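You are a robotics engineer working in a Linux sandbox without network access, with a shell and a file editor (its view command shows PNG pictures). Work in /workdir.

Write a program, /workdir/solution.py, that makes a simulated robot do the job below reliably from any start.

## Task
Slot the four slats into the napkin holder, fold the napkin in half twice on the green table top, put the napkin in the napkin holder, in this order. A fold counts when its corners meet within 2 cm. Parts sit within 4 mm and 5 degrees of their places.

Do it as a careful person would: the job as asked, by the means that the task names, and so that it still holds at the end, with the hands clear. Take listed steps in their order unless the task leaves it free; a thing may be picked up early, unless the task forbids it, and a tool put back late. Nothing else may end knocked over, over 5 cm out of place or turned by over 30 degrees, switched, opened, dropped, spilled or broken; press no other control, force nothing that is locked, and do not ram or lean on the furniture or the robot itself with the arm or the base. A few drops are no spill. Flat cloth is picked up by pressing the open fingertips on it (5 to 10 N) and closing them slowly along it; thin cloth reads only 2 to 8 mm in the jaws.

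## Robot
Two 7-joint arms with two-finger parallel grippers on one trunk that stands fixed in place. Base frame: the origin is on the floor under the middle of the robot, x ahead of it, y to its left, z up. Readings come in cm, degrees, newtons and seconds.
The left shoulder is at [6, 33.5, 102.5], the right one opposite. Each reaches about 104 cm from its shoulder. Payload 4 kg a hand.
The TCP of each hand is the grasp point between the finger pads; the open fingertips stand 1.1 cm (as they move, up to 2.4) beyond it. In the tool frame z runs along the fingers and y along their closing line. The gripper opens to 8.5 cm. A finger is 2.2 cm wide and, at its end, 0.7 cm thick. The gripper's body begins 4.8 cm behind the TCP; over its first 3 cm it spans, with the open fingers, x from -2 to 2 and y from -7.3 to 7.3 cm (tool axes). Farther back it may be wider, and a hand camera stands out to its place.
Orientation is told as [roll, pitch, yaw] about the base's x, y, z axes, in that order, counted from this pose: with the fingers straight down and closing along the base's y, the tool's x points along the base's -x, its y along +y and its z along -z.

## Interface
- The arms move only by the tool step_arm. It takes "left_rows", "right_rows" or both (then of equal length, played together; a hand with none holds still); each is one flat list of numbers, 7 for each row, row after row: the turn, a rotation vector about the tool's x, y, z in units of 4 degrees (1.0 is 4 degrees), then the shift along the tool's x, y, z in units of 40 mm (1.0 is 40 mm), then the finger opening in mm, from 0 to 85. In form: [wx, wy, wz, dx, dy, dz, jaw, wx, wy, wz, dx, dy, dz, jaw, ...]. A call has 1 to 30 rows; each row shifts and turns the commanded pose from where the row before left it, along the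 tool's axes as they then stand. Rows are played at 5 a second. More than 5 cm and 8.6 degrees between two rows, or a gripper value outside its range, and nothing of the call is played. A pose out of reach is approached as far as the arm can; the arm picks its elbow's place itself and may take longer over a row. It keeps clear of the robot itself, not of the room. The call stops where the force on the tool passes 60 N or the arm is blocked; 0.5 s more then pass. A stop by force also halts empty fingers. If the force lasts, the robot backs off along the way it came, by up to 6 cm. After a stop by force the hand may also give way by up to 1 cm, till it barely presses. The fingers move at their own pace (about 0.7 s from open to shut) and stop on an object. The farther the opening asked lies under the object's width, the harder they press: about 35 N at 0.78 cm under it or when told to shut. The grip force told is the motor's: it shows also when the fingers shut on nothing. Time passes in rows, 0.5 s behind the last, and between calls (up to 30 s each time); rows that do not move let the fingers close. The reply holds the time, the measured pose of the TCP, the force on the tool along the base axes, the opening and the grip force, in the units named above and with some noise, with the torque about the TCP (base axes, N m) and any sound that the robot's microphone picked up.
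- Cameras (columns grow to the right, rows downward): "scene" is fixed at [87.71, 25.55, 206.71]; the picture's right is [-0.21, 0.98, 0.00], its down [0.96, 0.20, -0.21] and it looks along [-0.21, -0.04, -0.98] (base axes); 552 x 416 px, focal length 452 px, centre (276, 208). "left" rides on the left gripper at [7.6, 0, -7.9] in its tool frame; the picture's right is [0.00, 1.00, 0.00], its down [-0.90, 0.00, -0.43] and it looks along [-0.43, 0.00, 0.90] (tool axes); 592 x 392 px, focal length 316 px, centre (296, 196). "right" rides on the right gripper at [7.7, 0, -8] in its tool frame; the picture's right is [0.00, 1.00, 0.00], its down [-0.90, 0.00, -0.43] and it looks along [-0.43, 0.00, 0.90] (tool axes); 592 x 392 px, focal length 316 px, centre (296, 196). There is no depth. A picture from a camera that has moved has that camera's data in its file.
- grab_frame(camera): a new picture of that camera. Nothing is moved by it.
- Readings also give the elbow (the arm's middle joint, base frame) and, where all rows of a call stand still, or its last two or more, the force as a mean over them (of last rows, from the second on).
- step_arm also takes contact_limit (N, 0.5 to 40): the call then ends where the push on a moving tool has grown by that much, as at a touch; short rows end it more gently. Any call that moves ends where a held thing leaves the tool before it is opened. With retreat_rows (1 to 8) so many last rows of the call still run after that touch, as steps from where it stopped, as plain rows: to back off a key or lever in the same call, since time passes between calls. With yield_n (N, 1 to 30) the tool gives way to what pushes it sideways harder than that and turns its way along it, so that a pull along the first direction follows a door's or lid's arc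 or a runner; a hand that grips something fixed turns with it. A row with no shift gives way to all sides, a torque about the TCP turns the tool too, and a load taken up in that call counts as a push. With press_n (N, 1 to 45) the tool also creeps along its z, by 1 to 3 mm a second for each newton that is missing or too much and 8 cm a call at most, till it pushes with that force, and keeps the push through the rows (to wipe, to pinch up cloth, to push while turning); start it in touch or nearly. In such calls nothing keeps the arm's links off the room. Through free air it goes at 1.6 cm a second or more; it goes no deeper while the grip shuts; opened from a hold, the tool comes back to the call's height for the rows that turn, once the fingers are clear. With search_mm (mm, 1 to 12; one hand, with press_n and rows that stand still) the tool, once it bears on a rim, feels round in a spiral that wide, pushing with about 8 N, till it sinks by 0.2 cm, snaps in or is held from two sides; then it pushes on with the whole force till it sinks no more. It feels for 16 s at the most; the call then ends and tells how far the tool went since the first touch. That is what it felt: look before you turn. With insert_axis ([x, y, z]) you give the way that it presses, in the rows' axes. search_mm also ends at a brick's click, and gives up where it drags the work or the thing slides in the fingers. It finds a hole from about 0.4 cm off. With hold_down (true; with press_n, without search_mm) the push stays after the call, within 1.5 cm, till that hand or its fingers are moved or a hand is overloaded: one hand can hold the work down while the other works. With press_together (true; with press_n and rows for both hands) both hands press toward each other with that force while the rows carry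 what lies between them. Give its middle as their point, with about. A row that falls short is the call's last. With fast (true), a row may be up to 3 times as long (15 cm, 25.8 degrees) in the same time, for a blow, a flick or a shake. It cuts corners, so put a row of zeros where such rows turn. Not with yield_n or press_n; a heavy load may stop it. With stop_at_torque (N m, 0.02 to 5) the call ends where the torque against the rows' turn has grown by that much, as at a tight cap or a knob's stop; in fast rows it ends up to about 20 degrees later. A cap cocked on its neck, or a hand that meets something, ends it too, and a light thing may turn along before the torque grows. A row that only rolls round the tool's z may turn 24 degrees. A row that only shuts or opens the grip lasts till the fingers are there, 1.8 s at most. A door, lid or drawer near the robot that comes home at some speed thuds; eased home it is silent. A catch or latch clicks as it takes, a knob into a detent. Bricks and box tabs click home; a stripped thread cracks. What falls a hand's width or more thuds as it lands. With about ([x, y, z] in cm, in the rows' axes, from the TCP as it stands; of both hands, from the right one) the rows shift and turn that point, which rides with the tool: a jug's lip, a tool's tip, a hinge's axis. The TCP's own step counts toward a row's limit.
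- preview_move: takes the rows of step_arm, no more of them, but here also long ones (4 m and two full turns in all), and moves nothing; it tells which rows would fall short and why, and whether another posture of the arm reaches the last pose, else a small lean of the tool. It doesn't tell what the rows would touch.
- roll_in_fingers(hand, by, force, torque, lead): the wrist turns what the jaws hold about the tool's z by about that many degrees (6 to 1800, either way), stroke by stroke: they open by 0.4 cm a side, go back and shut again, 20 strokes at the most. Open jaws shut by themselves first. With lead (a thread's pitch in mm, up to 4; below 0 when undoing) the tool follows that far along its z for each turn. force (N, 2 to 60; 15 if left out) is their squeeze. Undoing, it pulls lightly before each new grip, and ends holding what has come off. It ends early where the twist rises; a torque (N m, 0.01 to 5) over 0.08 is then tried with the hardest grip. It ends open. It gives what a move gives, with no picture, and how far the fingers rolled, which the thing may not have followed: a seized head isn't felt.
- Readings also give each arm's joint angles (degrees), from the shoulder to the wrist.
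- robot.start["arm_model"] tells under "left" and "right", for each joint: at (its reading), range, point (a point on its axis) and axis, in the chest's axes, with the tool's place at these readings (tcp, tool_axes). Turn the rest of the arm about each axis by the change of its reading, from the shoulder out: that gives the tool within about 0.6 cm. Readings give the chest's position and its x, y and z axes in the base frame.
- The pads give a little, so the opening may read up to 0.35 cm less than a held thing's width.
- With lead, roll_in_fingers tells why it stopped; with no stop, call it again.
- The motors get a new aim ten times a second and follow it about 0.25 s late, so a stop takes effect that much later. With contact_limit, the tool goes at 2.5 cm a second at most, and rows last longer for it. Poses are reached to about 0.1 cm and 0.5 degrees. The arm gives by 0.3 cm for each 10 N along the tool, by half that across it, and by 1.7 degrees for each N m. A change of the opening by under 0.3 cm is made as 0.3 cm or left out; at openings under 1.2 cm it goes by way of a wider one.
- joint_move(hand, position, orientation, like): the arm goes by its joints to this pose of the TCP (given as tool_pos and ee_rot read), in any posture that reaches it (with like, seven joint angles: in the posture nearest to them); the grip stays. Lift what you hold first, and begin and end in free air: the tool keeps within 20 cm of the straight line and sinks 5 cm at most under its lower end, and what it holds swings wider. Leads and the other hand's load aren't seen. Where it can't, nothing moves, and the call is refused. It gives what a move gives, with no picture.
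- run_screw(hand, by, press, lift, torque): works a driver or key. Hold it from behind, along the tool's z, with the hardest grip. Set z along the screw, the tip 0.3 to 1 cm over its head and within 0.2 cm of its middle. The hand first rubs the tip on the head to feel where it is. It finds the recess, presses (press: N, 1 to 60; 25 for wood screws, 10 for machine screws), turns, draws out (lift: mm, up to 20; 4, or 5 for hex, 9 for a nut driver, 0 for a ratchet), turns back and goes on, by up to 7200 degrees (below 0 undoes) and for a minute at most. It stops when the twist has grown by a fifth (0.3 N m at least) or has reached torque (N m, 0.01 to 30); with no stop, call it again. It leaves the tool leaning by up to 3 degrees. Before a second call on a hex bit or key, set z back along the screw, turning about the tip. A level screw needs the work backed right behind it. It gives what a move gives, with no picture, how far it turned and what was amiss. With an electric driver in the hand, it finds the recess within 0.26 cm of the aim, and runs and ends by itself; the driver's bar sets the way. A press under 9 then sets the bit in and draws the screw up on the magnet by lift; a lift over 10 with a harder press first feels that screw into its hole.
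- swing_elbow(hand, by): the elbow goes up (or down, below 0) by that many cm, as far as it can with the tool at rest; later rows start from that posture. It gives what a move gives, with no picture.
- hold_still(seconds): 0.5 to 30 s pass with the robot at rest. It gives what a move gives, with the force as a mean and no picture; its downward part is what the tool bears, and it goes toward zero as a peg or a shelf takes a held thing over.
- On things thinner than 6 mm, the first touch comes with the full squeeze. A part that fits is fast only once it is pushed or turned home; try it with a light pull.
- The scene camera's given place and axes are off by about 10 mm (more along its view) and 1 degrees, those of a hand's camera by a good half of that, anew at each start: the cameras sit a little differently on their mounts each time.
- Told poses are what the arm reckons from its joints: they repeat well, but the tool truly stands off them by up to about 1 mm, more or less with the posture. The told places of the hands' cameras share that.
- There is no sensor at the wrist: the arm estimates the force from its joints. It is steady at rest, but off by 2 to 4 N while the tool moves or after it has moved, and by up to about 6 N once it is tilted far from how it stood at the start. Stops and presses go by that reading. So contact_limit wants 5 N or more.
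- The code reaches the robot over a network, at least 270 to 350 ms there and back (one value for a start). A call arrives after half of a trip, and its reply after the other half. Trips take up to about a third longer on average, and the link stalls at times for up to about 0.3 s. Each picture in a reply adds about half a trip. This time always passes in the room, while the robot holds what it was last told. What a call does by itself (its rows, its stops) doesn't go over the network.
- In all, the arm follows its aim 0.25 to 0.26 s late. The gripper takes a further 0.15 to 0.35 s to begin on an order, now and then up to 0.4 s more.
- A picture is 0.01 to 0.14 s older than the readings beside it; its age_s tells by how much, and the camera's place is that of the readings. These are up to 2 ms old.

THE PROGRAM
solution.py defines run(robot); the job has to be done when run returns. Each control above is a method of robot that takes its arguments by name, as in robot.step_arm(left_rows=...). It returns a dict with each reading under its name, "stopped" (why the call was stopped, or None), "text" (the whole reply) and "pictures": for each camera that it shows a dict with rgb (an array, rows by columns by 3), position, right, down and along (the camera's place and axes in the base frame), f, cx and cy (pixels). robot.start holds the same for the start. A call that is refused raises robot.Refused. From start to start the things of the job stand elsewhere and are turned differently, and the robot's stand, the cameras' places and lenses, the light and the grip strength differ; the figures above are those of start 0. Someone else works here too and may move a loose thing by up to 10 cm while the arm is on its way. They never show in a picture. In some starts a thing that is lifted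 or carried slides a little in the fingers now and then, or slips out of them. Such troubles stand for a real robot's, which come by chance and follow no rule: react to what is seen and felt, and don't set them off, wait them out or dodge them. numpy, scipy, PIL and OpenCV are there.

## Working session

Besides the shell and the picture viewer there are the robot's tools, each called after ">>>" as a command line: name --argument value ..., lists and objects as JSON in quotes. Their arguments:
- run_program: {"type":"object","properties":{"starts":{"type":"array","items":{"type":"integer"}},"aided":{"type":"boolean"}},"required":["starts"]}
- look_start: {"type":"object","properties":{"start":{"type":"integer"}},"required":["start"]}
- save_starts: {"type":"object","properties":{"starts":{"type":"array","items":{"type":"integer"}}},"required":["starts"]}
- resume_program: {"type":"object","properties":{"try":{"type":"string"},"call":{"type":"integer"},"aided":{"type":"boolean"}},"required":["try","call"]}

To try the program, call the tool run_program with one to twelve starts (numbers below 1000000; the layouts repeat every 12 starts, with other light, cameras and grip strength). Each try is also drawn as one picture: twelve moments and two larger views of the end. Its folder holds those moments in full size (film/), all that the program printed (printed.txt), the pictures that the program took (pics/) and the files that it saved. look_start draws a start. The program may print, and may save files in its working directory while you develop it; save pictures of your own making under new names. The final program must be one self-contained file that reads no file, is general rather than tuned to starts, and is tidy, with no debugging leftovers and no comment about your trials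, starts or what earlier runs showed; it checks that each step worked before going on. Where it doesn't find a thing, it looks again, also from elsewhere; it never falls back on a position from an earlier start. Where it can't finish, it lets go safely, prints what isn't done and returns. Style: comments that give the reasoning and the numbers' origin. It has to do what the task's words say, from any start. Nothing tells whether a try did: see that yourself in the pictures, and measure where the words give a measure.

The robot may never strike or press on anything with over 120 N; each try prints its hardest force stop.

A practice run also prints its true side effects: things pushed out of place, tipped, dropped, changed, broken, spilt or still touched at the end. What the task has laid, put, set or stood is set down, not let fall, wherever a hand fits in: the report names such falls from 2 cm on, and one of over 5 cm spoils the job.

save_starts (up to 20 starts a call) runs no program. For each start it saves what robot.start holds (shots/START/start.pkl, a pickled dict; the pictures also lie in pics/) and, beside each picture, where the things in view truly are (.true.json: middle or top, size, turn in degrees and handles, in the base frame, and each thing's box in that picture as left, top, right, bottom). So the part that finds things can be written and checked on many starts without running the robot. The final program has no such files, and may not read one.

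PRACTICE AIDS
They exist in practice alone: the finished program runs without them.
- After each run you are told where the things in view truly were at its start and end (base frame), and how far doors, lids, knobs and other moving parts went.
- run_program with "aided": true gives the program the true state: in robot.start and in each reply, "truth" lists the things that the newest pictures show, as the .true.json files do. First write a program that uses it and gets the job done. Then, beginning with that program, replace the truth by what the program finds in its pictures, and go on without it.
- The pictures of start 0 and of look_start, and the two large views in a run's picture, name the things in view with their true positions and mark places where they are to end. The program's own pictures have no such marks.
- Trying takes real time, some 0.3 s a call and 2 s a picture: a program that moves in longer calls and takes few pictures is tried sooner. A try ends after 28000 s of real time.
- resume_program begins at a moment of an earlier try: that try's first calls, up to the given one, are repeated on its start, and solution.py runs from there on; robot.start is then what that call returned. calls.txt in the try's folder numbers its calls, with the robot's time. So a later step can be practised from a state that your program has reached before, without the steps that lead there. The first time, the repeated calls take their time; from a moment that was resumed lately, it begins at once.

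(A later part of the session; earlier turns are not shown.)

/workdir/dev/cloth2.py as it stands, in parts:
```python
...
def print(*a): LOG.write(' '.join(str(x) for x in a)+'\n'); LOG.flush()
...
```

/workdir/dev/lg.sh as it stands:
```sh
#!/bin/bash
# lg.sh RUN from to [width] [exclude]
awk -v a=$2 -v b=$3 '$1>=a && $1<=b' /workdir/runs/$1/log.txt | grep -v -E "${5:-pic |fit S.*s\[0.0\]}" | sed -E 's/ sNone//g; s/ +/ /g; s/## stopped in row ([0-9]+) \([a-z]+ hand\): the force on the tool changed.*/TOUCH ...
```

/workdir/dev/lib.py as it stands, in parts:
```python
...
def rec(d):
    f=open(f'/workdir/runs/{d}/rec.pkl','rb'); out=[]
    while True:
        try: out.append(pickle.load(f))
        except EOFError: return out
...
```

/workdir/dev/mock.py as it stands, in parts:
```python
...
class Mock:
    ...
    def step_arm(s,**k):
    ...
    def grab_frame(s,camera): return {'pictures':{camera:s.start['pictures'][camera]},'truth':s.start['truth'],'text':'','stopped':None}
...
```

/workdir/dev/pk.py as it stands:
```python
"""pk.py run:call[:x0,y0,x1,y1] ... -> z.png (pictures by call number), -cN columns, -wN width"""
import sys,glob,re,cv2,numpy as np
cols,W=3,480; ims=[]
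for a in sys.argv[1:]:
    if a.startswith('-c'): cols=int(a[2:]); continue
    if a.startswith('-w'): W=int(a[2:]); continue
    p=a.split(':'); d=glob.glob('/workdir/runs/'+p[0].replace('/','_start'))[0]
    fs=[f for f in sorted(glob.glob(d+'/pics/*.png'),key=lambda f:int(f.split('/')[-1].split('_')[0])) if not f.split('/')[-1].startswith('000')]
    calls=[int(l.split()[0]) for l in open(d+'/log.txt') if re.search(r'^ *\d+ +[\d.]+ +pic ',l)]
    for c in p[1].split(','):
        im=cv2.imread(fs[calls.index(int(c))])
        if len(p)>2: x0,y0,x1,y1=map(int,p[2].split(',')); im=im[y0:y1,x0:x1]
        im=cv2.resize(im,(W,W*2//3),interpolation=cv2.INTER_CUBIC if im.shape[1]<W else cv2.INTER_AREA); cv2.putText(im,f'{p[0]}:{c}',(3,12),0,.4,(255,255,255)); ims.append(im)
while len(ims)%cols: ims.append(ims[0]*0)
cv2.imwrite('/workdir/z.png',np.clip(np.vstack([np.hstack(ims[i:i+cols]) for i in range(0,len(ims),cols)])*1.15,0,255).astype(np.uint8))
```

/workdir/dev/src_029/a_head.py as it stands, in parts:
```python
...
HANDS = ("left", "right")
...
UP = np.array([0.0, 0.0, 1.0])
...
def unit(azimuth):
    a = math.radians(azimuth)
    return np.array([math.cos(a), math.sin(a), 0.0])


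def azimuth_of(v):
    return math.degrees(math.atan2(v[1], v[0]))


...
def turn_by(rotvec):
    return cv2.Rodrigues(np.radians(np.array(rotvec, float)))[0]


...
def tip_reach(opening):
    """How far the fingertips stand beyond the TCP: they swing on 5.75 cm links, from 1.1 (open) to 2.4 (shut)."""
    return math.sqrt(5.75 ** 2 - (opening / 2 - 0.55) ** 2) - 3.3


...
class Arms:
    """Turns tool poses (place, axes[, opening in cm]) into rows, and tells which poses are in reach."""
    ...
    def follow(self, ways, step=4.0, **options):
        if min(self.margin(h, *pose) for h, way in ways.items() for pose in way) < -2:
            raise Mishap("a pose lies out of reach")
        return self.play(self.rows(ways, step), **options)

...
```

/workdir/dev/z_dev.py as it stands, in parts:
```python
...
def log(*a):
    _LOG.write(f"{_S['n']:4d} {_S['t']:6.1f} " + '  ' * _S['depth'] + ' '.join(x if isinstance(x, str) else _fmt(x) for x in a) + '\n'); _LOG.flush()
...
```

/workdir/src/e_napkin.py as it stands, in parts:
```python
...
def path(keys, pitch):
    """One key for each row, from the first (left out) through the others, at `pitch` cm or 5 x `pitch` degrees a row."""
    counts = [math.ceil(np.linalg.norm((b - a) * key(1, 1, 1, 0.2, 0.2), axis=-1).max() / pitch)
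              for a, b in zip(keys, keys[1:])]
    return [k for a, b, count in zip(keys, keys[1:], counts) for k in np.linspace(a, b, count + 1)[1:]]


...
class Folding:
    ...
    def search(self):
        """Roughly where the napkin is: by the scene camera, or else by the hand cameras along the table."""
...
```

View /workdir/z.png

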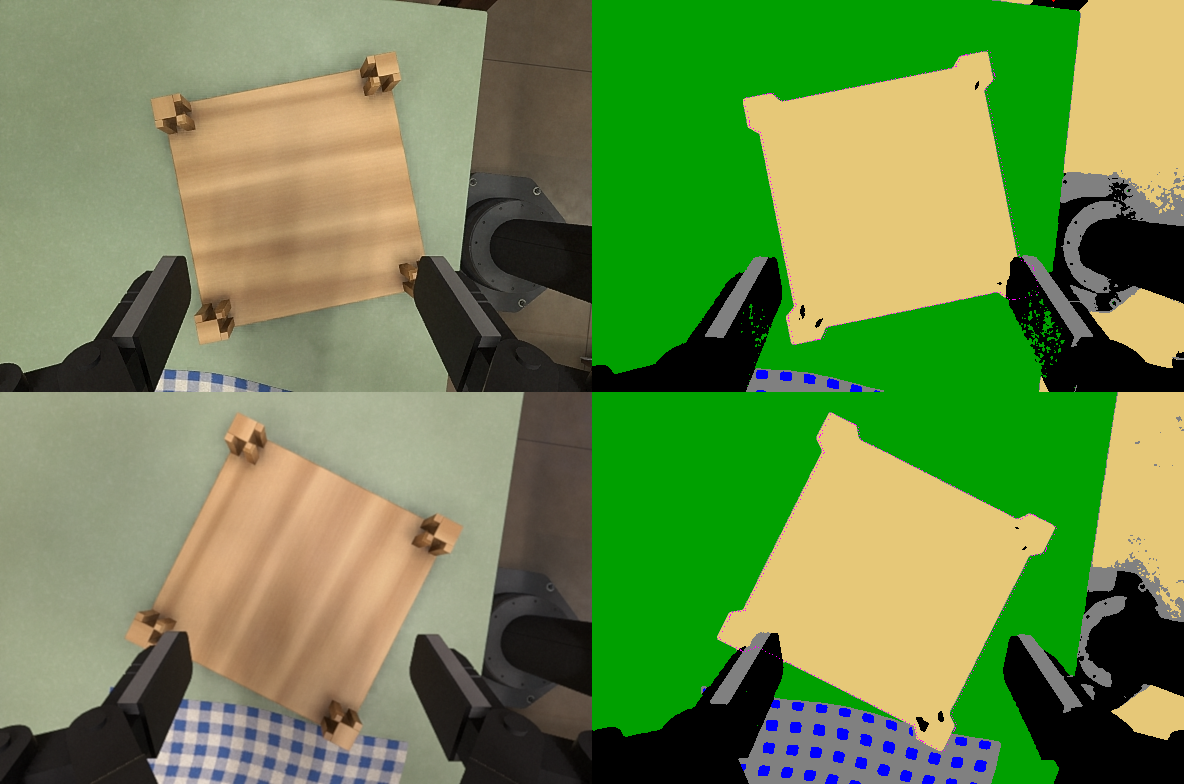

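```bash
cd /workdir; dev/lg.sh 030_start30 286 345 260 "fit S|fit H|rim " | cut -c1-250
```

```text
 286 607.0 pic right N[[66.8,29.2,74.1],[64.1,29.1,77.6],[64.0,29.2,77.8],[66.7,29.1,74.1]] top77.8
 286 607.0 corner right [67.75, 15.7, 74.01] [67.15, 16.9, 74.01]
 287 609.1 mv 4 l[63.94,27.87,77.71][90,0,-25] F[-0.3,-1.6,1.9] w0.2 j[-23,55,-68] r[64.64,15.72,77.66][90,2,12] F[0.4,1.9,3.6] w0.2 j[2,71,54]
 288 609.1 pic left N[[66.8,29.2,74.1],[64.1,29.2,77.1],[64.0,29.3,77.2],[66.7,29.0,74.1]] top77.7
 289 609.1 pic right N[[66.8,29.2,74.1],[64.1,29.2,77.1],[64.0,29.3,77.2],[66.7,29.0,74.1]] top77.7
 290 614.2 mv 13 l[59.8,27.86,84.32][90,0,-25] F[0.4,-0.2,-1.5] w4.44 j[-22,57,-70] r[60.41,15.67,84.33][90,0,10] F[1.5,-0.1,0.3] w4.44 j[2,75,50]
 290 614.2 < fold_over [8.25, -4.69, 0.0]
 290 614.2 > survey [8.25, -4.69, 0.0]
 291 619.7 mv 19 r[38.98,-55.37,99.47][-50,0,0] F[2.0,1.6,0.5] w8.51 j[-10,68,-5]
 292 622.4 mv 9 l[54.7,10.89,111.49][91,5,24] F[0.8,0.6,-0.8] w8.51 j[16,106,-119]
 294 623.6 pic left N[[66.7,29.2,74.1],[66.4,29.1,75.4],[66.2,29.1,75.4],[66.6,29.0,74.1]] top78.1
 294 623.6 < survey O m[58.9,21.7] s[16.4,16.9] t1.5 f0.91 c[[50.5,29.7],[52.5,13.7],[67.2,14.0],[66.8,29.7]]
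 295 623.6 pic scene N[[66.7,29.2,74.1],[66.4,29.1,75.4],[66.2,29.1,75.4],[66.6,29.0,74.1]] top78.1
 295 623.6 > arrange -181.48
 295 623.6 > lane 13.28 26
 295 623.6 < lane 0.87
 296 627.4 mv 10 l[58.89,21.69,78.12][91,0,0] F[0.3,0.2,1.0] w8.51 j[-2,47,-102]
 297 629.0 mv 3 l[58.84,21.75,75.55][92,0,0] F[-0.8,-1.4,0.1] w8.51 j[-1,43,-103]
 298 629.0 pic scene N[[66.7,29.2,74.1],[66.4,29.1,75.4],[66.2,29.1,75.4],[66.6,29.0,74.1]] top78.1
 299 631.4 mv 6 l[58.93,21.74,75.26][92,0,0] F[-2.1,-1.6,5.9] w8.56 j[-1,43,-103] press_n=6
 300 638.3 mv 30 l[61.1,24.32,75.24][-27,0,0] F[-0.8,-0.4,7.2] w8.56 j[30,50,-4] press_n=6
 301 642.7 mv 18 l[62.28,25.91,75.2][-95,0,0] F[-0.7,-1.7,6.5] w8.6 j[44,57,57] press_n=6
 302 644.3 mv 4 l[61.98,26.1,83.58][-95,0,0] F[-0.8,-0.4,-2.1] w8.51 j[39,65,61]
 302 644.3 < arrange [12.28, 0.87, 0.0]
 302 644.3 > survey [12.28, 0.87, 0.0]
 303 650.7 mv 27 l[58.01,15.32,111.26][91,6,26] F[-1.0,-0.3,-2.1] w8.51 j[24,105,-118]
 305 652.0 pic left N[[54.0,18.8,74.1],[54.0,19.2,75.0],[54.2,19.2,75.1],[53.9,19.4,74.1]] top78.1
 305 652.0 < survey O m[62.6,26.3] s[16.6,16.9] t-5.3 f0.91 c[[55.4,35.1],[54.0,19.2],[70.0,17.5],[69.8,33.6]]
 306 652.0 pic scene N[[54.0,18.8,74.1],[54.0,19.2,75.0],[54.2,19.2,75.1],[53.9,19.4,74.1]] top78.1
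 306 652.0 > put_away
 306 652.0 > inspect_holder None
 307 656.4 mv 12 l[39.0,55.58,99.55][50,0,0] F[-2.2,-1.0,-0.3] w8.51 j[-2,66,-14]
 308 660.9 mv 15 r[68.03,-6.41,100.69][-39,20,-16] F[-1.0,1.5,1.6] w8.51 j[7,76,-68]
 310 662.2 pic right N[[54.0,18.8,74.1],[54.0,19.2,75.0],[54.2,19.2,75.1],[53.9,19.4,74.1]] top78.1
 310 662.2 < inspect_holder view
 311 667.4 mv 15 r[39.24,-55.57,99.4][-50,0,0] F[-0.1,0.6,1.2] w8.51 j[-9,67,-6]
 312 671.4 mv 12 l[59.6,26.81,78.13][-5,0,0] F[-0.4,0.1,0.1] w8.51 j[10,47,-9]
 313 673.0 mv 3 l[59.64,26.67,75.69][-5,0,0] F[-1.9,0.9,-2.3] w8.51 j[11,44,-10]
 314 673.0 pic scene N[[54.0,18.8,74.1],[54.0,19.2,75.0],[54.2,19.2,75.1],[53.9,19.4,74.1]] top78.1
 315 675.5 mv 6 l[59.79,26.7,75.25][-5,0,0] F[-2.8,-0.6,6.0] w8.56 j[11,43,-10] press_n=6
 316 678.6 mv 11 l[52.52,26.29,75.27][0,0,0] F[-0.3,-0.2,7.2] w8.56 j[9,34,-16] press_n=6
 317 681.0 mv 4 l[52.0,26.26,83.7][0,-1,0] F[-1.1,-0.1,-0.2] w8.51 j[7,46,-14]
 317 681.0 > survey [5.37, 0.24, 0.0]
 318 684.9 mv 15 l[54.06,15.49,111.59][90,2,24] F[-0.6,0.4,0.0] w8.51 j[11,104,-112]
 320 686.1 pic left N[[47.8,18.0,73.0],[47.5,18.2,73.9],[47.7,18.2,74.1],[47.8,18.5,72.9]] top77.9
 320 686.1 < survey O m[55.4,26.0] s[16.5,16.6] t0.6 f0.92 c[[47.2,34.1],[47.6,18.1],[63.7,18.1],[61.8,34.1]]
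 321 692.8 mv 22 l[45.32,34.43,85.51][84,32,-21] F[-0.5,-1.6,-0.4] w8.01 j[-54,-10,-4] r[45.11,15.87,85.26][92,33,7] F[0.9,0.3,-0.1] w8.01 j[45,30,-8]
 322 692.8 pic scene N[[47.8,18.0,73.0],[47.5,18.2,73.9],[47.7,18.2,74.1],[47.8,18.5,72.9]] top77.9
 323 696.5 mv 8 l[51.42,30.45,75.24][84,31,-21] F[-1.8,-1.4,-1.7] w8.01 j[-42,-33,-9] r[51.5,20.19,75.1][92,33,8] F[-0.7,0.2,-0.2] w8.01 j[45,25,-8]
 324 700.4 mv 15 l[48.85,30.77,76.95][84,32,-21] F[-0.5,-0.6,3.9] w0.35 j[-41,-35,-11] r[48.84,19.9,76.75][92,33,7] F[-0.9,0.4,1.4] w0.33 j[45,26,-10]
 325 708.0 mv 30 l[71.53,5.14,96.56][111,20,-13] F[0.1,-2.1,-2.4] w0.33 j[-21,52,-120] r[75.75,-4.97,96.43][114,11,12] F[0.2,1.6,1.1] w0.33 j[18,80,89]
 326 709.7 mv 4 l[75.34,-0.58,96.57][117,18,-13] F[0.8,-0.1,-1.9] w0.33 j[-22,66,-133] r[80.09,-10.43,96.34][120,15,14] F[1.3,2.7,2.5] w0.33 j[18,78,101]
 329 712.8 pic left N[[81.3,-12.1,95.7],[81.0,-11.7,95.9],[81.1,-11.8,95.8],[81.0,-11.4,95.3]] top96.4
 331 714.6 pic right N[[81.3,-12.1,95.7],[81.0,-11.7,95.9],[81.1,-11.8,95.8],[81.0,-11.4,95.3]] top96.4
 332 721.3 mv 23 l[64.2,-6.66,78.82][117,18,-13] F[1.3,-1.9,3.6] w0.33 j[-25,30,-132] r[69.41,-16.23,78.23][119,6,11] F[-1.3,-0.2,5.0] w0.33 j[19,51,97]
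 333 721.3 pic left N[[70.5,-18.0,77.4],[70.3,-17.6,77.5],[70.4,-17.6,77.5],[70.1,-17.3,77.1]] top79.9
 334 721.3 pic right N[[70.5,-18.0,77.4],[70.3,-17.6,77.5],[70.4,-17.6,77.5],[70.1,-17.3,77.1]] top79.9
 335 726.6 mv 14 l[62.5,-7.82,91.55][117,18,-13] F[-1.0,-0.4,-1.9] w6.05 j[-20,47,-139] r[67.69,-17.12,91.72][119,5,11] F[-0.3,1.1,1.0] w6.01 j[16,65,98]
 335 726.6 < put_away [20.87, -33.61, 1.0]
 335 726.6 > lies_inside
 335 726.6 > inspect_holder
 336 731.6 mv 17 l[39.11,55.45,99.57][50,0,0] F[-0.5,-0.1,-1.9] w8.51 j[-6,67,-10]
 337 733.9 mv 7 r[70.28,-11.83,100.57][81,4,25] F[0.8,-0.4,-1.9] w8.47 j[0,77,66]
 339 735.3 pic right N[[68.6,-18.7,75.1],[68.4,-18.3,75.6],[68.6,-18.4,75.6],[65.7,-18.9,75.1]] top79.8
 339 735.3 < inspect_holder view
 339 735.3 < lies_inside True
 340 741.5 mv 20 r[39.08,-55.59,99.7][-50,0,0] F[0.5,1.9,0.2] w8.47 j[-1,67,-14]
 340 741.5 end
```

```bash
cd /workdir; python dev/pk.py -c3 -w480 030/30:294,305,320,333,334,339
```

```text
(no output)
```

View /workdir/z.png

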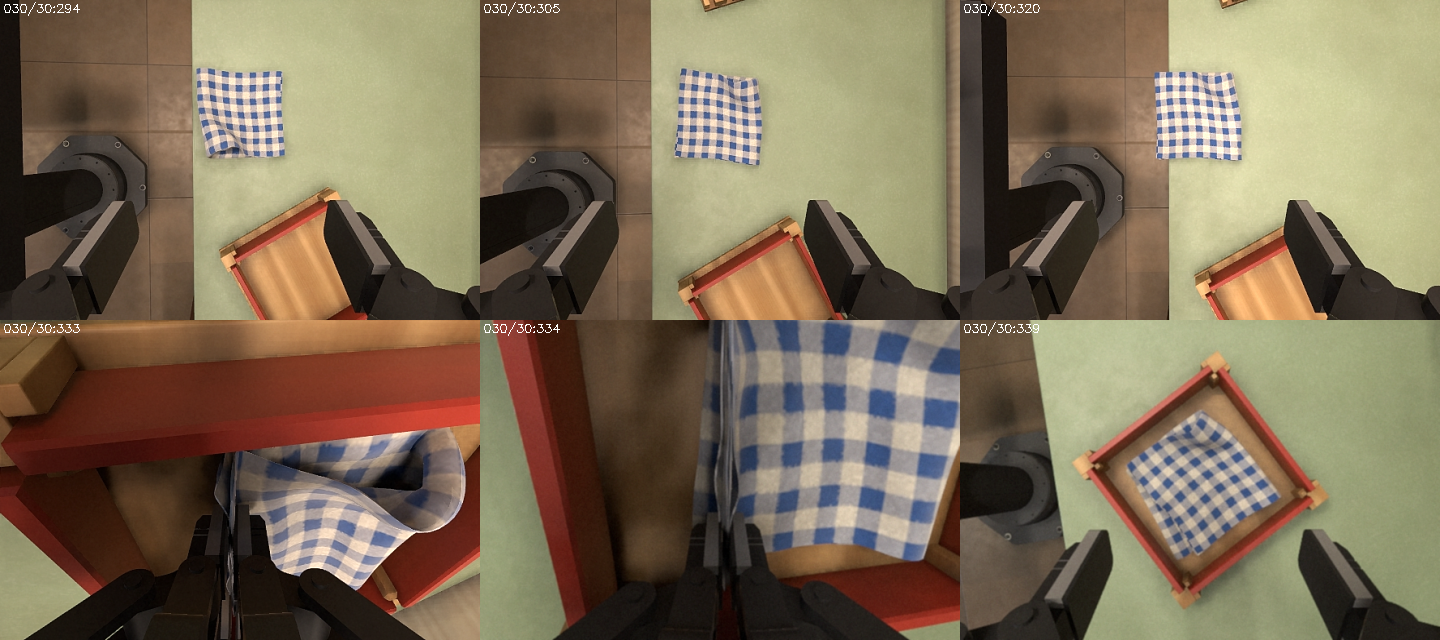

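```bash
cd /workdir; python dev/pk.py -c2 -w700 030/30:339:150,80,450,310 030/30:333 030/32:276:150,80,450,310 030/26:306:150,80,450,310; grep -n "pic right" runs/030_start32/log.txt | tail -1;  grep -n "pic right" runs/030_start26/log.txt | tail -1
```

```text
393: 276  592.9     pic right N[[59.7,-14.5,75.2],[59.2,-13.4,75.2],[59.4,-14.0,75.3],[58.8,-13.8,75.1]] top78.1
438: 306  650.8     pic right N[[60.5,-15.6,75.1],[60.9,-14.6,75.3],[60.9,-14.6,75.4],[60.5,-15.2,75.1]] top77.7
```

View /workdir/z.png

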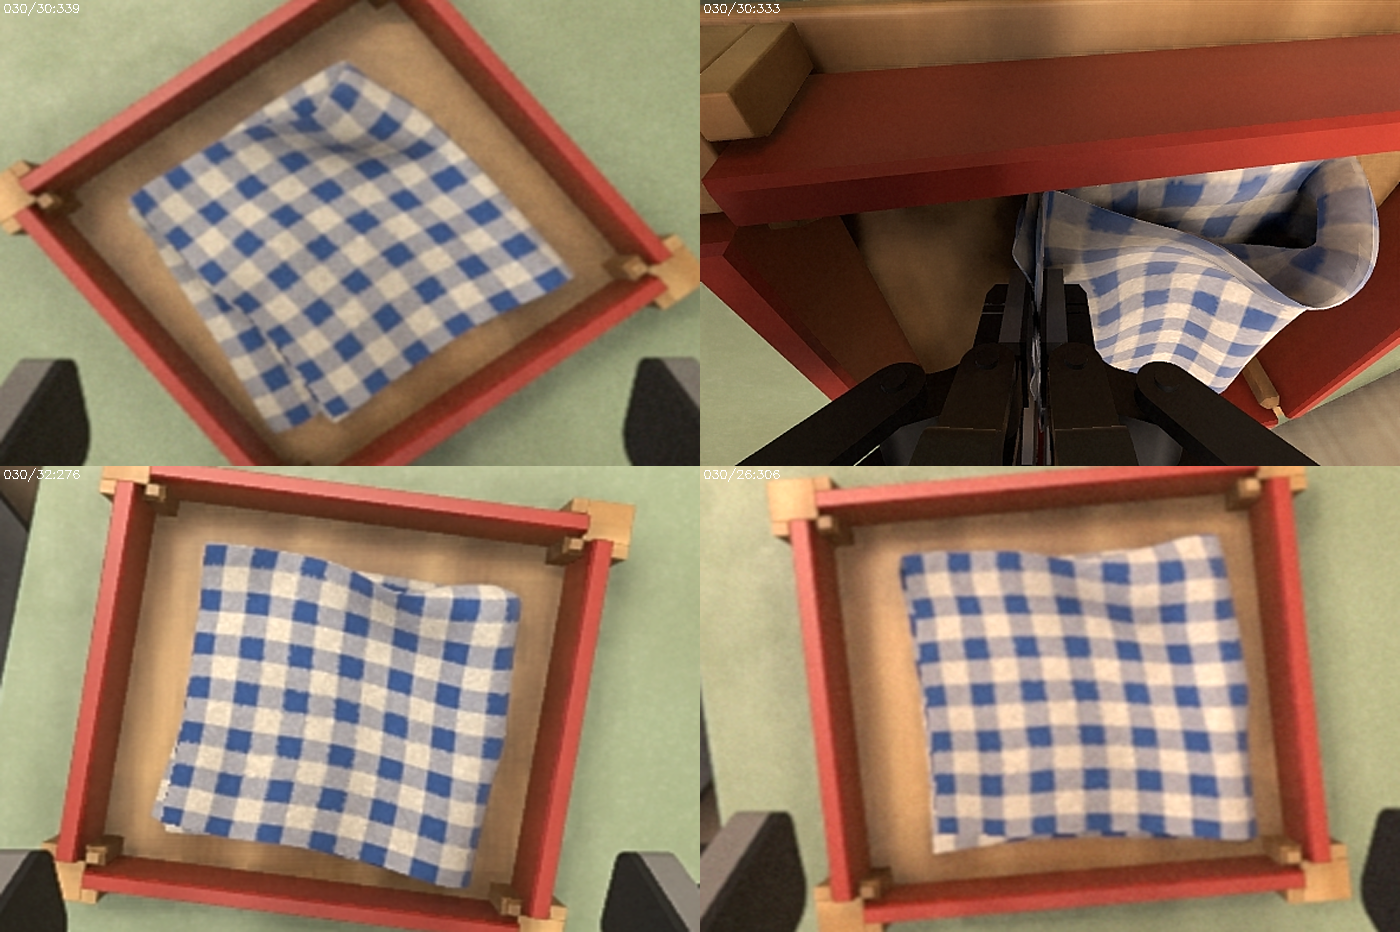

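```bash
cd /workdir; cat > dev/pa.py <<'E'
"""put_away trace: gap before, at down, at end"""
import sys,glob,re,json,numpy as np
for d in sorted(sum((glob.glob(f'/workdir/runs/{a}') for a in sys.argv[1:]),[])):
    try: L=open(d+'/log.txt').read().split('\n')
    except OSError: continue
    idx=[i for i,l in enumerate(L) if '> put_away' in l]
    if not idx: continue
    L=L[idx[-1]:]; Ns=[]; mv=[]
    for l in L:
        m=re.search(r'N(\[\[.*?\]\]) top([\d.]+)',l)
        if m: Ns.append((int(l.split()[0]),np.array(json.loads(m[1])),m[2]))
        m=re.search(r' mv \d+ l(\[.*?\])(\[.*?\]) F.* w([\d.]+) .* r(\[.*?\])(\[.*?\]) F(\[.*?\]) w([\d.]+)',l)
        if m and float(m[3])<1: mv.append(m)
    if len(Ns)<4 or not mv: continue
    g=lambda N:max(np.linalg.norm(a-b) for a in N for b in N)
    m=mv[-1]; turn=json.loads(m[5])[0]-90; a=np.radians(turn); R=np.array([[np.cos(a),np.sin(a)],[-np.sin(a),np.cos(a)]])
    tip=np.array(json.loads(m[4]))[:2]
    N=Ns[-1][1]; rel=(N[:,:2]-tip)@R.T
    print(d.split('/')[-1][:3],d[-2:],'turn',turn,'w',m[3],m[7],'gap0 %.1f top%s end %.1f top%s'%(g(Ns[0][1]),Ns[0][2],g(N),Ns[-1][2]),'x',rel[:,0].round(1),'y',rel[:,1].round(1),'z',N[:,2],'rz',json.loads(m[4])[2],m[5])
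E
python dev/pa.py '02[3-9]*' '030*'
```

```text
024 21 turn 19 w 0.24 0.27 gap0 2.6 top76.2 end 3.5 top78.1 x [-0.5 -2.3 -0.3 -0.8] y [ 9.2  7.1  9.5 10. ] z [75.6 76.5 75.1 75.3] rz 78.64 [109,9,11]
025 12 turn 17 w 0.45 0.39 gap0 3.3 top77.3 end 2.9 top78.1 x [-1.  -3.  -3.3 -0.5] y [13.6 12.2 12.2 11.9] z [75.3 76.4 76.1 75.5] rz 78.83 [107,10,10]
025 13 turn 19 w 0.28 1.2 gap0 2.5 top76.5 end 2.3 top77.8 x [-2.7 -1.3 -3.1 -3.3] y [14.6 13.2 13.5 14.2] z [75.1 75.5 75.2 75.1] rz 78.22 [109,9,10]
025 19 turn -14 w 0.32 0.32 gap0 1.2 top76.8 end 1.3 top78.3 x [-3.4 -2.2 -2.9 -3.2] y [13.9 13.6 13.5 13.4] z [75.8 76.3 76.3 75.9] rz 78.36 [76,14,4]
026 12 turn 17 w 0.31 0.28 gap0 1.7 top76.3 end 1.5 top77.3 x [-3.  -2.8 -2.7 -2.7] y [13.5 13.2 13.7 12.2] z [75.1 75.3 75.1 75.3] rz 78.56 [107,9,10]
026 13 turn 19 w 0.28 0.32 gap0 2.5 top76.0 end 2.4 top78.5 x [-2.5 -3.3 -3.6 -2.1] y [12.9 12.3 12.9 11. ] z [76.9 77.8 76.3 76.7] rz 78.66 [109,10,11]
026 19 turn -14 w 0.32 0.28 gap0 1.2 top76.6 end 2.1 top77.8 x [-3.6 -1.5 -2.4 -3. ] y [14.3 14.6 14.5 13.6] z [75.2 75.5 75.5 75.4] rz 78.74 [76,14,4]
027 21 turn 19 w 0.35 0.35 gap0 1.5 top76.5 end 1.3 top78.0 x [10.9 10.8  9.7 10.7] y [13.  12.4 13.  12.2] z [75.1 75.6 75.5 75.1] rz 78.41 [109,9,10]
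028 12 turn 18 w 0.28 0.25 gap0 2.7 top76.9 end 15.7 top78.0 x [-0.9 -2.7 -2.6  8.6] y [-2.3 -0.8 -1.2  9.9] z [75.1 75.1 75.1 75.1] rz 78.57 [108,7,10]
028 14 turn -1 w 0.29 0.29 gap0 2.0 top77.3 end 1.8 top78.7 x [-0.8 -2.3 -2.2 -0.8] y [-2.1 -1.2 -1.1 -1.4] z [75.2 75.1 75.2 75.1] rz 78.44 [89,10,7]
028 16 turn 35 w 0.28 0.31 gap0 1.2 top77.6 end 0.9 top78.9 x [-2.7 -2.9 -2.8 -2.6] y [-2.2 -1.9 -1.9 -1.2] z [75.1 75.1 75.2 75.1] rz 78.88 [125,5,11]
028 19 turn -14 w 0.36 0.32 gap0 1.6 top76.5 end 0.8 top77.3 x [-2.7 -2.9 -2.4 -2.7] y [-2.1 -1.5 -1.4 -1.4] z [75.1 75.4 75.5 75.1] rz 78.81 [76,12,4]
028 21 turn 18 w 0.27 0.41 gap0 1.9 top76.9 end 1.2 top77.6 x [-2.1 -2.7 -2.4 -1.5] y [-2.1 -1.6 -1.3 -1.7] z [75.1 75.2 75.3 75.1] rz 78.6 [108,7,10]
029 25 turn 18 w 0.37 0.33 gap0 0.8 top77.1 end 0.8 top78.3 x [-2.9 -2.8 -2.6 -2.8] y [-1.3 -1.8 -1.9 -1.2] z [75.1 75.2 75.2 75.1] rz 78.57 [108,8,10]
029 27 turn -28 w 0.37 0.37 gap0 0.5 top76.7 end 0.8 top78.3 x [-2.  -1.8 -1.4 -1.9] y [-1.7 -1.3 -1.8 -1.2] z [75.2 75.3 75.3 75.1] rz 78.62 [62,13,2]
029 28 turn 35 w 0.32 0.32 gap0 1.5 top76.4 end 1.5 top77.4 x [-2.7 -2.2 -1.4 -2.3] y [-1.6 -1.4 -0.9 -0.8] z [75.2 75.3 75.4 75.1] rz 78.77 [125,5,11]
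029 29 turn 3 w 0.23 0.33 gap0 1.4 top77.1 end 0.9 top78.2 x [-2.8 -2.7 -2.7 -2.5] y [-0.8 -1.4 -1.6 -0.7] z [75.1 75.2 75.3 75.1] rz 78.62 [93,10,8]
029 30 turn 29 w 0.29 0.33 gap0 0.7 top77.7 end 0.7 top79.1 x [-2.8 -2.6 -2.6 -2.8] y [-1.7 -1.2 -1.5 -1. ] z [75.1 75.3 75.3 75.1] rz 78.45 [119,5,11]
029 32 turn 2 w 0.36 0.32 gap0 2.3 top77.6 end 2.0 top78.4 x [-1.7 -3.1 -2.9 -1.9] y [-2.8 -1.5 -1.8 -1.9] z [75.2 75.1 75.1 75.1] rz 78.8 [92,10,8]
029 33 turn 18 w 0.33 0.33 gap0 0.7 top76.7 end 0.7 top77.5 x [-2.3 -1.9 -1.7 -2.4] y [-1.8 -1.5 -1.6 -1.4] z [75.1 75.3 75.3 75.1] rz 78.75 [108,8,10]
029 34 turn -18 w 0.28 0.28 gap0 2.5 top77.0 end 3.5 top78.0 x [-1.5 -2.4 -3.  -1.2] y [-1.4 -0.7 -0.3 -0.8] z [75.2 75.1 78.  75.1] rz 78.44 [72,12,4]
030 24 turn 17 w 0.28 0.28 gap0 0.9 top77.7 end 0.8 top78.7 x [-3.1 -2.5 -2.4 -2.6] y [-1.9 -1.7 -1.8 -1.8] z [75.1 75.4 75.5 75.1] rz 78.69 [107,8,10]
030 26 turn -1 w 0.35 0.31 gap0 1.3 top76.7 end 1.1 top77.7 x [-2.2 -1.8 -1.8 -2.2] y [-2.  -1.  -1.  -1.6] z [75.1 75.3 75.4 75.1] rz 78.75 [89,11,7]
030 27 turn -28 w 0.32 0.32 gap0 0.7 top76.7 end 0.9 top77.8 x [-2.9 -2.4 -2.1 -2.8] y [-1.6 -1.3 -1.7 -1.1] z [75.2 75.3 75.3 75.1] rz 78.57 [62,12,1]
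030 28 turn 35 w 0.32 0.28 gap0 1.0 top77.2 end 0.7 top78.0 x [-2.5 -2.1 -2.1 -2.7] y [-1.7 -1.5 -1.5 -1.3] z [75.1 75.4 75.5 75.1] rz 78.72 [125,5,11]
030 29 turn 3 w 0.33 0.33 gap0 0.7 top76.5 end 0.5 top77.7 x [-2.9 -2.5 -2.5 -2.8] y [-1.7 -1.4 -1.5 -1.6] z [75.2 75.3 75.4 75.1] rz 78.53 [93,10,8]
030 30 turn 29 w 0.33 0.33 gap0 1.1 top78.1 end 3.0 top79.8 x [-1.9 -1.9 -1.8 -4.5] y [-1.8 -1.3 -1.5 -0.5] z [75.1 75.6 75.6 75.1] rz 78.23 [119,6,11]
030 31 turn -15 w 0.32 0.32 gap0 1.3 top77.9 end 1.3 top78.8 x [-2.9 -2.5 -1.7 -2.5] y [-1.8 -1.5 -1.8 -1.8] z [75.1 75.4 75.4 75.1] rz 78.76 [75,12,4]
030 32 turn 2 w 0.32 0.36 gap0 1.6 top77.1 end 1.2 top78.1 x [-2.3 -2.7 -2.6 -3.1] y [-1.9 -0.8 -1.4 -1.2] z [75.2 75.2 75.3 75.1] rz 78.56 [92,10,7]
030 33 turn 19 w 0.33 0.33 gap0 0.6 top76.7 end 0.7 top77.8 x [-1.9 -1.7 -1.7 -2. ] y [-1.8 -1.1 -1.4 -1.4] z [75.1 75.2 75.3 75.1] rz 78.62 [109,8,10]
030 34 turn -19 w 0.28 0.36 gap0 1.3 top76.1 end 0.9 top77.3 x [-2.8 -3.1 -2.4 -2.8] y [-2.6 -1.9 -2.3 -1.7] z [75.1 75.4 75.4 75.1] rz 78.67 [71,12,3]
```

```bash
cd /workdir; cat > /tmp/e1.py <<'E'
import sys; sys.path.insert(0,'/workdir/dev')
from lib import *
def pose(r,h): return np.array(r[h+'_tool_pos']),Rotation.from_euler("xyz", r[h+"_ee_rot"], degrees=True).as_matrix() @ np.diag([-1.0, 1.0, -1.0])
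for d,a,b in (('030_start30',320,336),('030_start28',291,307)):
    R=rec(d); last=None
    for i,(n,k,r) in enumerate(R):
        if n=='step_arm' and a<=i<=b:
            s=f'{i} '
            for h in HANDS:
                if h+'_rows' in k:
                    p,ax=pose(last,h)
                    for row in np.reshape(k[h+'_rows'],(-1,7)):
                        p=p+ax@row[3:6]*4; ax=ax@turn_by(row[:3]*4)
                    s+=f"{h} want{p} err{pose(r,h)[0]-p} "
            print(s)
        elif n=='hold_still' and a<=i<=b: print(i,'hold',[pose(r,h)[0]-pose(last,h)[0] for h in HANDS])
        if 'left_tool_pos' in r: last=r
E
python /tmp/e1.py
```

```text
321 left want[45.17 34.44 85.53] err[ 0.15 -0.01 -0.02] right want[45.28 16.03 85.38] err[-0.17 -0.16 -0.12] 
323 left want[51.47 30.44 75.23] err[-0.05  0.01  0.01] right want[51.57 20.03 75.08] err[-0.07  0.16  0.02] 
324 left want[48.74 30.82 76.73] err[ 0.11 -0.05  0.22] right want[48.81 19.89 76.64] err[0.03 0.01 0.11] 
325 left want[71.42  5.05 96.7 ] err[ 0.11  0.09 -0.14] right want[75.71 -5.   96.58] err[ 0.04  0.03 -0.15] 
326 left want[75.35 -0.59 96.61] err[-0.01  0.01 -0.04] right want[ 80.06 -10.4   96.37] err[ 0.03 -0.03 -0.03] 
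327 hold [array([ 0.  ,  0.  , -0.02]), array([-0.03,  0.04,  0.05])]
328 hold [array([ 0.  ,  0.  , -0.01]), array([0., 0., 0.])]
330 hold [array([0., 0., 0.]), array([0., 0., 0.])]
332 left want[64.12 -6.68 78.42] err[0.08 0.02 0.4 ] right want[ 69.33 -16.29  78.31] err[ 0.08  0.06 -0.08] 
335 left want[62.52 -7.75 91.94] err[-0.02 -0.07 -0.39] right want[ 67.62 -17.14  91.8 ] err[ 0.07  0.02 -0.08] 
336 left want[39.   55.5  99.48] err[ 0.11 -0.05  0.09] 
292 left want[45.14 34.18 85.58] err[ 0.01 -0.05 -0.11] right want[45.26 15.63 85.44] err[-0.29  0.02 -0.11] 
294 left want[51.44 30.19 75.28] err[ 0.04 -0.05  0.09] right want[51.55 19.64 75.14] err[-0.05  0.04  0.05] 
295 left want[48.71 30.57 76.79] err[0.1  0.03 0.33] right want[48.79 19.5  76.69] err[0.18 0.11 0.36] 
296 left want[69.48  4.06 97.15] err[ 0.05 -0.11 -0.64] right want[74.31 -5.9  97.04] err[ 0.16  0.16 -0.46] 
297 left want[74.59 -4.95 96.48] err[ 0.05  0.06 -0.  ] right want[ 80.54 -13.92  96.5 ] err[ 0.08  0.01 -0.07] 
298 hold [array([-0.04, -0.03, -0.01]), array([-0.01, -0.01, -0.01])]
299 hold [array([0., 0., 0.]), array([0.  , 0.  , 0.01])]
301 hold [array([0., 0., 0.]), array([0., 0., 0.])]
303 left want[ 63.81 -12.15  78.48] err[ 0.15 -0.07  0.31] right want[ 70.06 -21.29  78.36] err[0.26 0.02 0.36] 
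306 left want[ 62.32 -13.38  91.99] err[-0.03  0.07 -0.24] right want[ 68.44 -22.31  91.85] err[-0.07 -0.05 -0.38] 
307 left want[39.   55.5  99.49] err[ 0.15 -0.05 -0.17] 
```

```bash
cd /workdir; cat > /tmp/e2.py <<'E'
import sys; sys.path.insert(0,'/workdir/dev')
from lib import *
R=rec('030_start30')
for i in range(330,340):
    n,k,r=R[i]; t=[x for x in (r.get('truth') or []) if x['name']=='napkin']
    print(i,n,list(r['pictures']),t and t[0]['own_corners'])
print(np.reshape(R[335][1]['right_rows'],(-1,7)))
print([x for x in R[339][2]['truth'] if x['name']=='napkin'])
E
python /tmp/e2.py; sed -n 330,340p runs/030_start30/calls.txt | cut -c1-150; ls runs/030_start30/film
```

```text
330 hold_still [] [[81.3, -12.1, 95.7], [81.0, -11.7, 95.9], [81.1, -11.8, 95.8], [81.0, -11.4, 95.3]]
331 grab_frame ['right'] [[81.3, -12.1, 95.7], [81.0, -11.7, 95.9], [81.1, -11.8, 95.8], [81.0, -11.4, 95.3]]
332 step_arm [] [[70.5, -18.0, 77.4], [70.3, -17.6, 77.5], [70.4, -17.6, 77.5], [70.1, -17.3, 77.1]]
333 grab_frame ['left'] [[70.5, -18.0, 77.4], [70.3, -17.6, 77.5], [70.4, -17.6, 77.5], [70.1, -17.3, 77.1]]
334 grab_frame ['right'] [[70.5, -18.0, 77.4], [70.3, -17.6, 77.5], [70.4, -17.6, 77.5], [70.1, -17.3, 77.1]]
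335 step_arm [] [[68.6, -18.7, 75.1], [68.4, -18.3, 75.6], [68.6, -18.4, 75.6], [65.7, -18.9, 75.1]]
336 step_arm [] [[68.6, -18.7, 75.1], [68.4, -18.3, 75.6], [68.6, -18.4, 75.6], [65.7, -18.9, 75.1]]
337 step_arm [] [[68.6, -18.7, 75.1], [68.4, -18.3, 75.6], [68.6, -18.4, 75.6], [65.7, -18.9, 75.1]]
338 hold_still [] [[68.6, -18.7, 75.1], [68.4, -18.3, 75.6], [68.6, -18.4, 75.6], [65.7, -18.9, 75.1]]
339 grab_frame ['right'] [[68.6, -18.7, 75.1], [68.4, -18.3, 75.6], [68.6, -18.4, 75.6], [65.7, -18.9, 75.1]]
[[ 0.06  0.01 -0.04 -0.   -0.02 -0.03 16.  ]
 [ 0.    0.    0.    0.    0.    0.   16.  ]
 [ 0.    0.    0.    0.    0.    0.   16.  ]
 [ 0.    0.    0.    0.    0.    0.   16.  ]
 [ 0.    0.    0.    0.01  0.11 -0.05 26.  ]
 [ 0.    0.    0.    0.01 -0.01 -0.08 36.  ]
 [ 0.   -0.   -0.    0.01  0.01 -0.07 36.  ]
 [-0.    0.    0.    0.01 -0.01 -0.1  36.  ]
 [ 0.    0.    0.    0.02  0.01 -0.18 42.  ]
 [ 0.    0.    0.    0.03 -0.   -0.25 50.  ]
 [ 0.    0.    0.    0.04  0.   -0.25 60.  ]
 [ 0.    0.    0.    0.12  0.   -1.01 60.  ]
 [ 0.    0.    0.    0.09 -0.   -0.69 60.  ]
 [ 0.    0.    0.    0.09 -0.   -0.69 60.  ]]
[{'name': 'napkin', 'centre': [70.6, -8.7, 75.6], 'corners': [[61.0, -5.7, 76.8], [65.7, -18.9, 75.1], [81.2, -12.3, 76.2], [72.0, 1.1, 75.7]], 'top_z': 79.8, 'own_corners': [[68.6, -18.7, 75.1], [68.4, -18.3, 75.6], [68.6, -18.4, 75.6], [65.7, -18.9, 75.1]], 'lies_open': 0.26}]
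330 714.6 s hold_still
331 714.9 s grab_frame
332 721.3 s step_arm
333 721.6 s grab_frame
334 722.1 s grab_frame
335 726.6 s step_arm
336 731.6 s step_arm
337 733.9 s step_arm
338 735.3 s hold_still
339 735.6 s grab_frame
340 741.5 s step_arm
00_0s.png
01_47s.png
02_77s.png
03_135s.png
04_212s.png
05_288s.png
06_410s.png
07_472s.png
08_537s.png
09_614s.png
10_653s.png
11_742s.png
```

```bash
cd /workdir; cat > /tmp/mk1.py <<'E'
import sys; sys.path.insert(0,'/workdir/dev')
from lib import *
R=rec('030_start30'); k=R[335][1]
open('/workdir/solution.py','w').write(f'''
import numpy as np
L=np.reshape({k['left_rows']},(-1,7)); R=np.reshape({k['right_rows']},(-1,7))
def run(robot):
    def show(r,n): print(n,[x['own_corners'] for x in r['truth'] if x['name']=='napkin'],r['right_tool_pos'],r['right_width'],r['right_contact_force'])
    show(robot.start,'start')
    for a,b in ((0,4),(4,5),(5,6),(6,8),(8,9),(9,10),(10,11),(11,12),(12,14)):
        r=robot.step_arm(left_rows=[float(x) for x in L[a:b].ravel()],right_rows=[float(x) for x in R[a:b].ravel()]); show(r,b)
        robot.grab_frame(camera='right')
''')
E
python /tmp/mk1.py
```

```text
(no output)
```

>>> resume_program --try "030_start30" --call 334 --aided true

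```text
start 30: the program ran to its end; ended at 742 s after 18 calls; force stops 0; side effects: none; picture: runs/031_start30/film.png
truly, at the start (base frame, cm): napkin holder middle [70.8, -8.5, 76.1], turned 118.0 degrees; side slat middle [59.0, 52.9, 76.6], turned -70.0 degrees; side slat middle [62.2, 54.0, 76.6], turned -70.0 degrees; side slat middle [65.4, 55.1, 76.6], turned -70.0 degrees; side slat middle [68.6, 56.3, 76.6], turned -70.0 degrees; napkin middle [70.3, 25.0, 74.0], its own corners [[53.8, 41.9, 74.1], [53.6, 9.5, 74.1], [85.9, 8.7, 74.1], [86.1, 41.0, 74.1]], 100% lying open; green table top top [79.8, 25.0, 74.0], turned -90.0 degrees; napkin holder top [70.8, -8.5, 75.0], turned 118.0 degrees; slotted block middle [63.8, 54.6, 74.9], turned -70.0 degrees
truly, at the end (base frame, cm): napkin holder middle [70.7, -8.4, 76.1], turned 118.0 degrees; side slat middle [79.9, -3.5, 77.0], turned 118.0 degrees; side slat middle [65.7, 0.6, 77.0], turned -152.0 degrees; side slat middle [61.5, -13.5, 77.0], turned 118.0 degrees; side slat middle [75.7, -17.6, 77.0], turned -152.0 degrees; napkin middle [70.6, -8.7, 75.6], its own corners [[68.6, -18.7, 75.1], [68.4, -18.3, 75.6], [68.6, -18.4, 75.6], [65.7, -18.9, 75.4]], 26% lying open; green table top top [79.8, 25.0, 74.0], turned -90.0 degrees; napkin holder top [70.7, -8.4, 75.0], turned 118.0 degrees
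start [[[70.5, -18.0, 77.4], [70.3, -17.6, 77.5], [70.4, -17.6, 77.5], [70.1, -17.3, 77.1]]] [69.41, -16.23, 78.24] 0.33 [-1.1, -0.1, 4.9]
4 [[[69.6, -18.4, 77.7], [69.6, -17.7, 78.0], [69.8, -17.8, 78.0], [69.4, -17.5, 77.4]]] [69.35, -16.27, 78.4] 1.65 [0.3, -1.1, 0.8]
5 [[[69.5, -18.4, 77.8], [69.6, -17.7, 78.1], [69.8, -17.8, 78.1], [69.3, -17.6, 77.6]]] [69.7, -16.08, 78.62] 2.64 [-0.8, -0.1, 1.2]
6 [[[69.2, -18.6, 77.3], [69.2, -18.0, 77.7], [69.4, -18.0, 77.7], [68.8, -17.8, 77.8]]] [69.61, -16.16, 78.9] 3.63 [-0.3, 0.6, 0.4]
8 [[[69.1, -18.6, 77.3], [69.3, -17.9, 77.8], [69.4, -18.0, 77.8], [68.6, -17.6, 78.2]]] [69.56, -16.17, 79.64] 3.63 [-1.2, 0.5, -1.6]
9 [[[68.6, -18.7, 75.3], [68.5, -18.3, 76.0], [68.7, -18.4, 76.0], [67.8, -17.3, 77.6]]] [69.45, -16.19, 80.38] 4.25 [0.7, 0.5, 0.9]
10 [[[68.6, -18.7, 75.1], [68.4, -18.3, 75.6], [68.6, -18.4, 75.6], [65.7, -18.9, 75.4]]] [69.29, -16.28, 81.32] 5.04 [-0.5, 0.6, 0.9]
11 [[[68.6, -18.7, 75.1], [68.4, -18.3, 75.6], [68.6, -18.4, 75.6], [65.7, -18.9, 75.4]]] [69.11, -16.27, 82.31] 6.05 [0.3, -0.4, 0.4]
12 [[[68.6, -18.7, 75.1], [68.4, -18.3, 75.6], [68.6, -18.4, 75.6], [65.7, -18.9, 75.4]]] [68.54, -16.62, 86.21] 6.05 [-1.3, 1.9, 1.7]
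14 [[[68.6, -18.7, 75.1], [68.4, -18.3, 75.6], [68.6, -18.4, 75.6], [65.7, -18.9, 75.4]]] [67.64, -17.09, 91.77] 6.05 [-0.4, 0.3, 1.8]
```

```bash
cd /workdir; ls runs/031_start30/pics/*.png | tr '\n' ' '; python - <<'E'
import glob,cv2,numpy as np
fs=sorted(glob.glob('/workdir/runs/031_start30/pics/*right.png'))[-9:]
ims=[cv2.resize(np.clip(cv2.imread(f)[100:392,80:520]*1.5,0,255).astype(np.uint8),(528,350)) for f in fs[:6]]
cv2.imwrite('/workdir/z.png',np.vstack([np.hstack(ims[:3]),np.hstack(ims[3:])]))
E
```

```text
runs/031_start30/pics/382_right.png runs/031_start30/pics/384_right.png runs/031_start30/pics/386_right.png runs/031_start30/pics/388_right.png runs/031_start30/pics/390_right.png runs/031_start30/pics/392_right.png runs/031_start30/pics/395_right.png runs/031_start30/pics/397_right.png runs/031_start30/pics/399_right.png runs/031_start30/pics/401_right.png 
```

View /workdir/z.png

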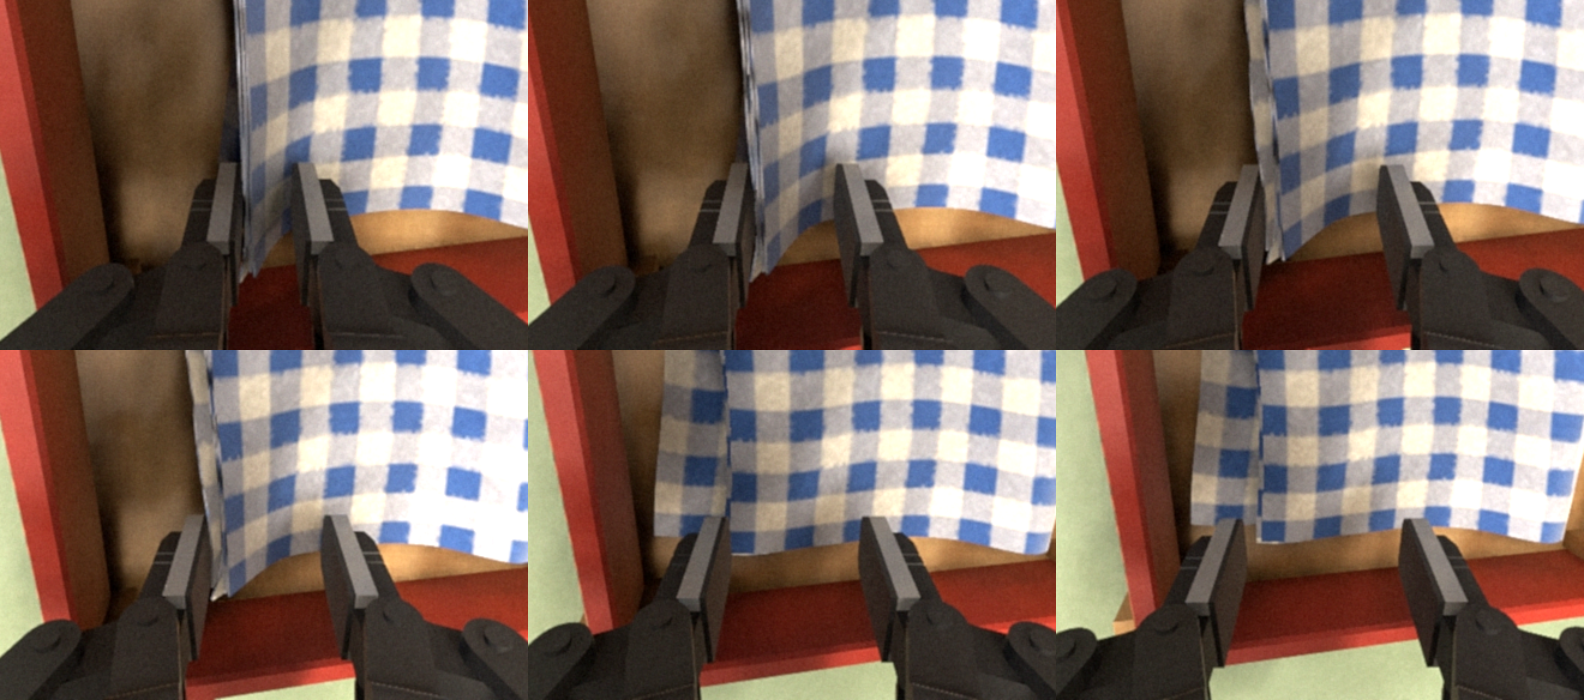

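```bash
cd /workdir; cat > dev/rs.py <<'E'
"""rs.py 'steps' : resume test of a release; steps (opening, ahead, up[, lean change])"""
import sys
open('/workdir/solution.py','w').write(open('/workdir/src/a_head.py').read()+f'''
STEPS={sys.argv[1]}
def run(robot):
    arms=Arms(robot); arms.jaw=dict(left=0.0,right=0.0)
    P={{h:arms.pose(h) for h in HANDS}}; tip={{h:p+a[:,2]*tip_reach(0) for h,(p,a) in P.items()}}
    ahead=unit(azimuth_of(tip['left']-tip['right'])-90); left=np.cross(UP,ahead)
    def show(r):
        N=np.array([x['own_corners'] for x in r['truth'] if x['name']=='napkin'][0]); d=N-tip['right']
        print('x',(d@ahead).round(1),'y',(d@left).round(1),'z',N[:,2],'gap %.1f'%max(np.linalg.norm(a-b) for a in N for b in N))
    for part in STEPS:
        def pose(h,o,x,z,l=0):
            a=turn_by(-left*l)@P[h][1]
            return tip[h]+ahead*x+UP*z-a[:,2]*tip_reach(o),a,o
        arms.follow({{h:[pose(h,*s) for s in part] for h in HANDS}}); show(arms.reading)
    robot.grab_frame(camera='right')
''')
E
python dev/rs.py '[[(1.6,0,0)]*4+[(2.6,0,0),(3.6,0,0),(4.2,-0.3,0.1),(4.6,-0.6,0.3),(4.6,-0.6,0.6),(4.6,-0.6,1.2),(5,-0.5,2.2),(6,-0.3,4.5),(6,-1,8.5)]]'
```

```text
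(no output)
```

>>> resume_program --try "030_start30" --call 332 --aided true

```text
start 30: the program ran to its end; ended at 728 s after 2 calls; force stops 0; side effects: none; picture: runs/032_start30/film.png
truly, at the start (base frame, cm): napkin holder middle [70.8, -8.5, 76.1], turned 118.0 degrees; side slat middle [59.0, 52.9, 76.6], turned -70.0 degrees; side slat middle [62.2, 54.0, 76.6], turned -70.0 degrees; side slat middle [65.4, 55.1, 76.6], turned -70.0 degrees; side slat middle [68.6, 56.3, 76.6], turned -70.0 degrees; napkin middle [70.3, 25.0, 74.0], its own corners [[53.8, 41.9, 74.1], [53.6, 9.5, 74.1], [85.9, 8.7, 74.1], [86.1, 41.0, 74.1]], 100% lying open; green table top top [79.8, 25.0, 74.0], turned -90.0 degrees; napkin holder top [70.8, -8.5, 75.0], turned 118.0 degrees; slotted block middle [63.8, 54.6, 74.9], turned -70.0 degrees
truly, at the end (base frame, cm): napkin holder middle [70.7, -8.4, 76.1], turned 118.0 degrees; side slat middle [79.9, -3.5, 77.0], turned 118.0 degrees; side slat middle [65.7, 0.6, 77.0], turned -152.0 degrees; side slat middle [61.5, -13.5, 77.0], turned 118.0 degrees; side slat middle [75.7, -17.6, 77.0], turned -152.0 degrees; napkin middle [70.5, -8.7, 75.7], its own corners [[68.7, -18.7, 75.1], [68.4, -18.3, 75.6], [68.7, -18.4, 75.6], [65.7, -19.0, 75.1]], 26% lying open; green table top top [79.8, 25.0, 74.0], turned -90.0 degrees; napkin holder top [70.7, -8.4, 75.0], turned 118.0 degrees
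x [-2.3 -2.3 -2.1 -5. ] y [-2.1 -1.6 -1.9 -0.9] z [75.1 75.6 75.6 75.1] gap 3.1
```

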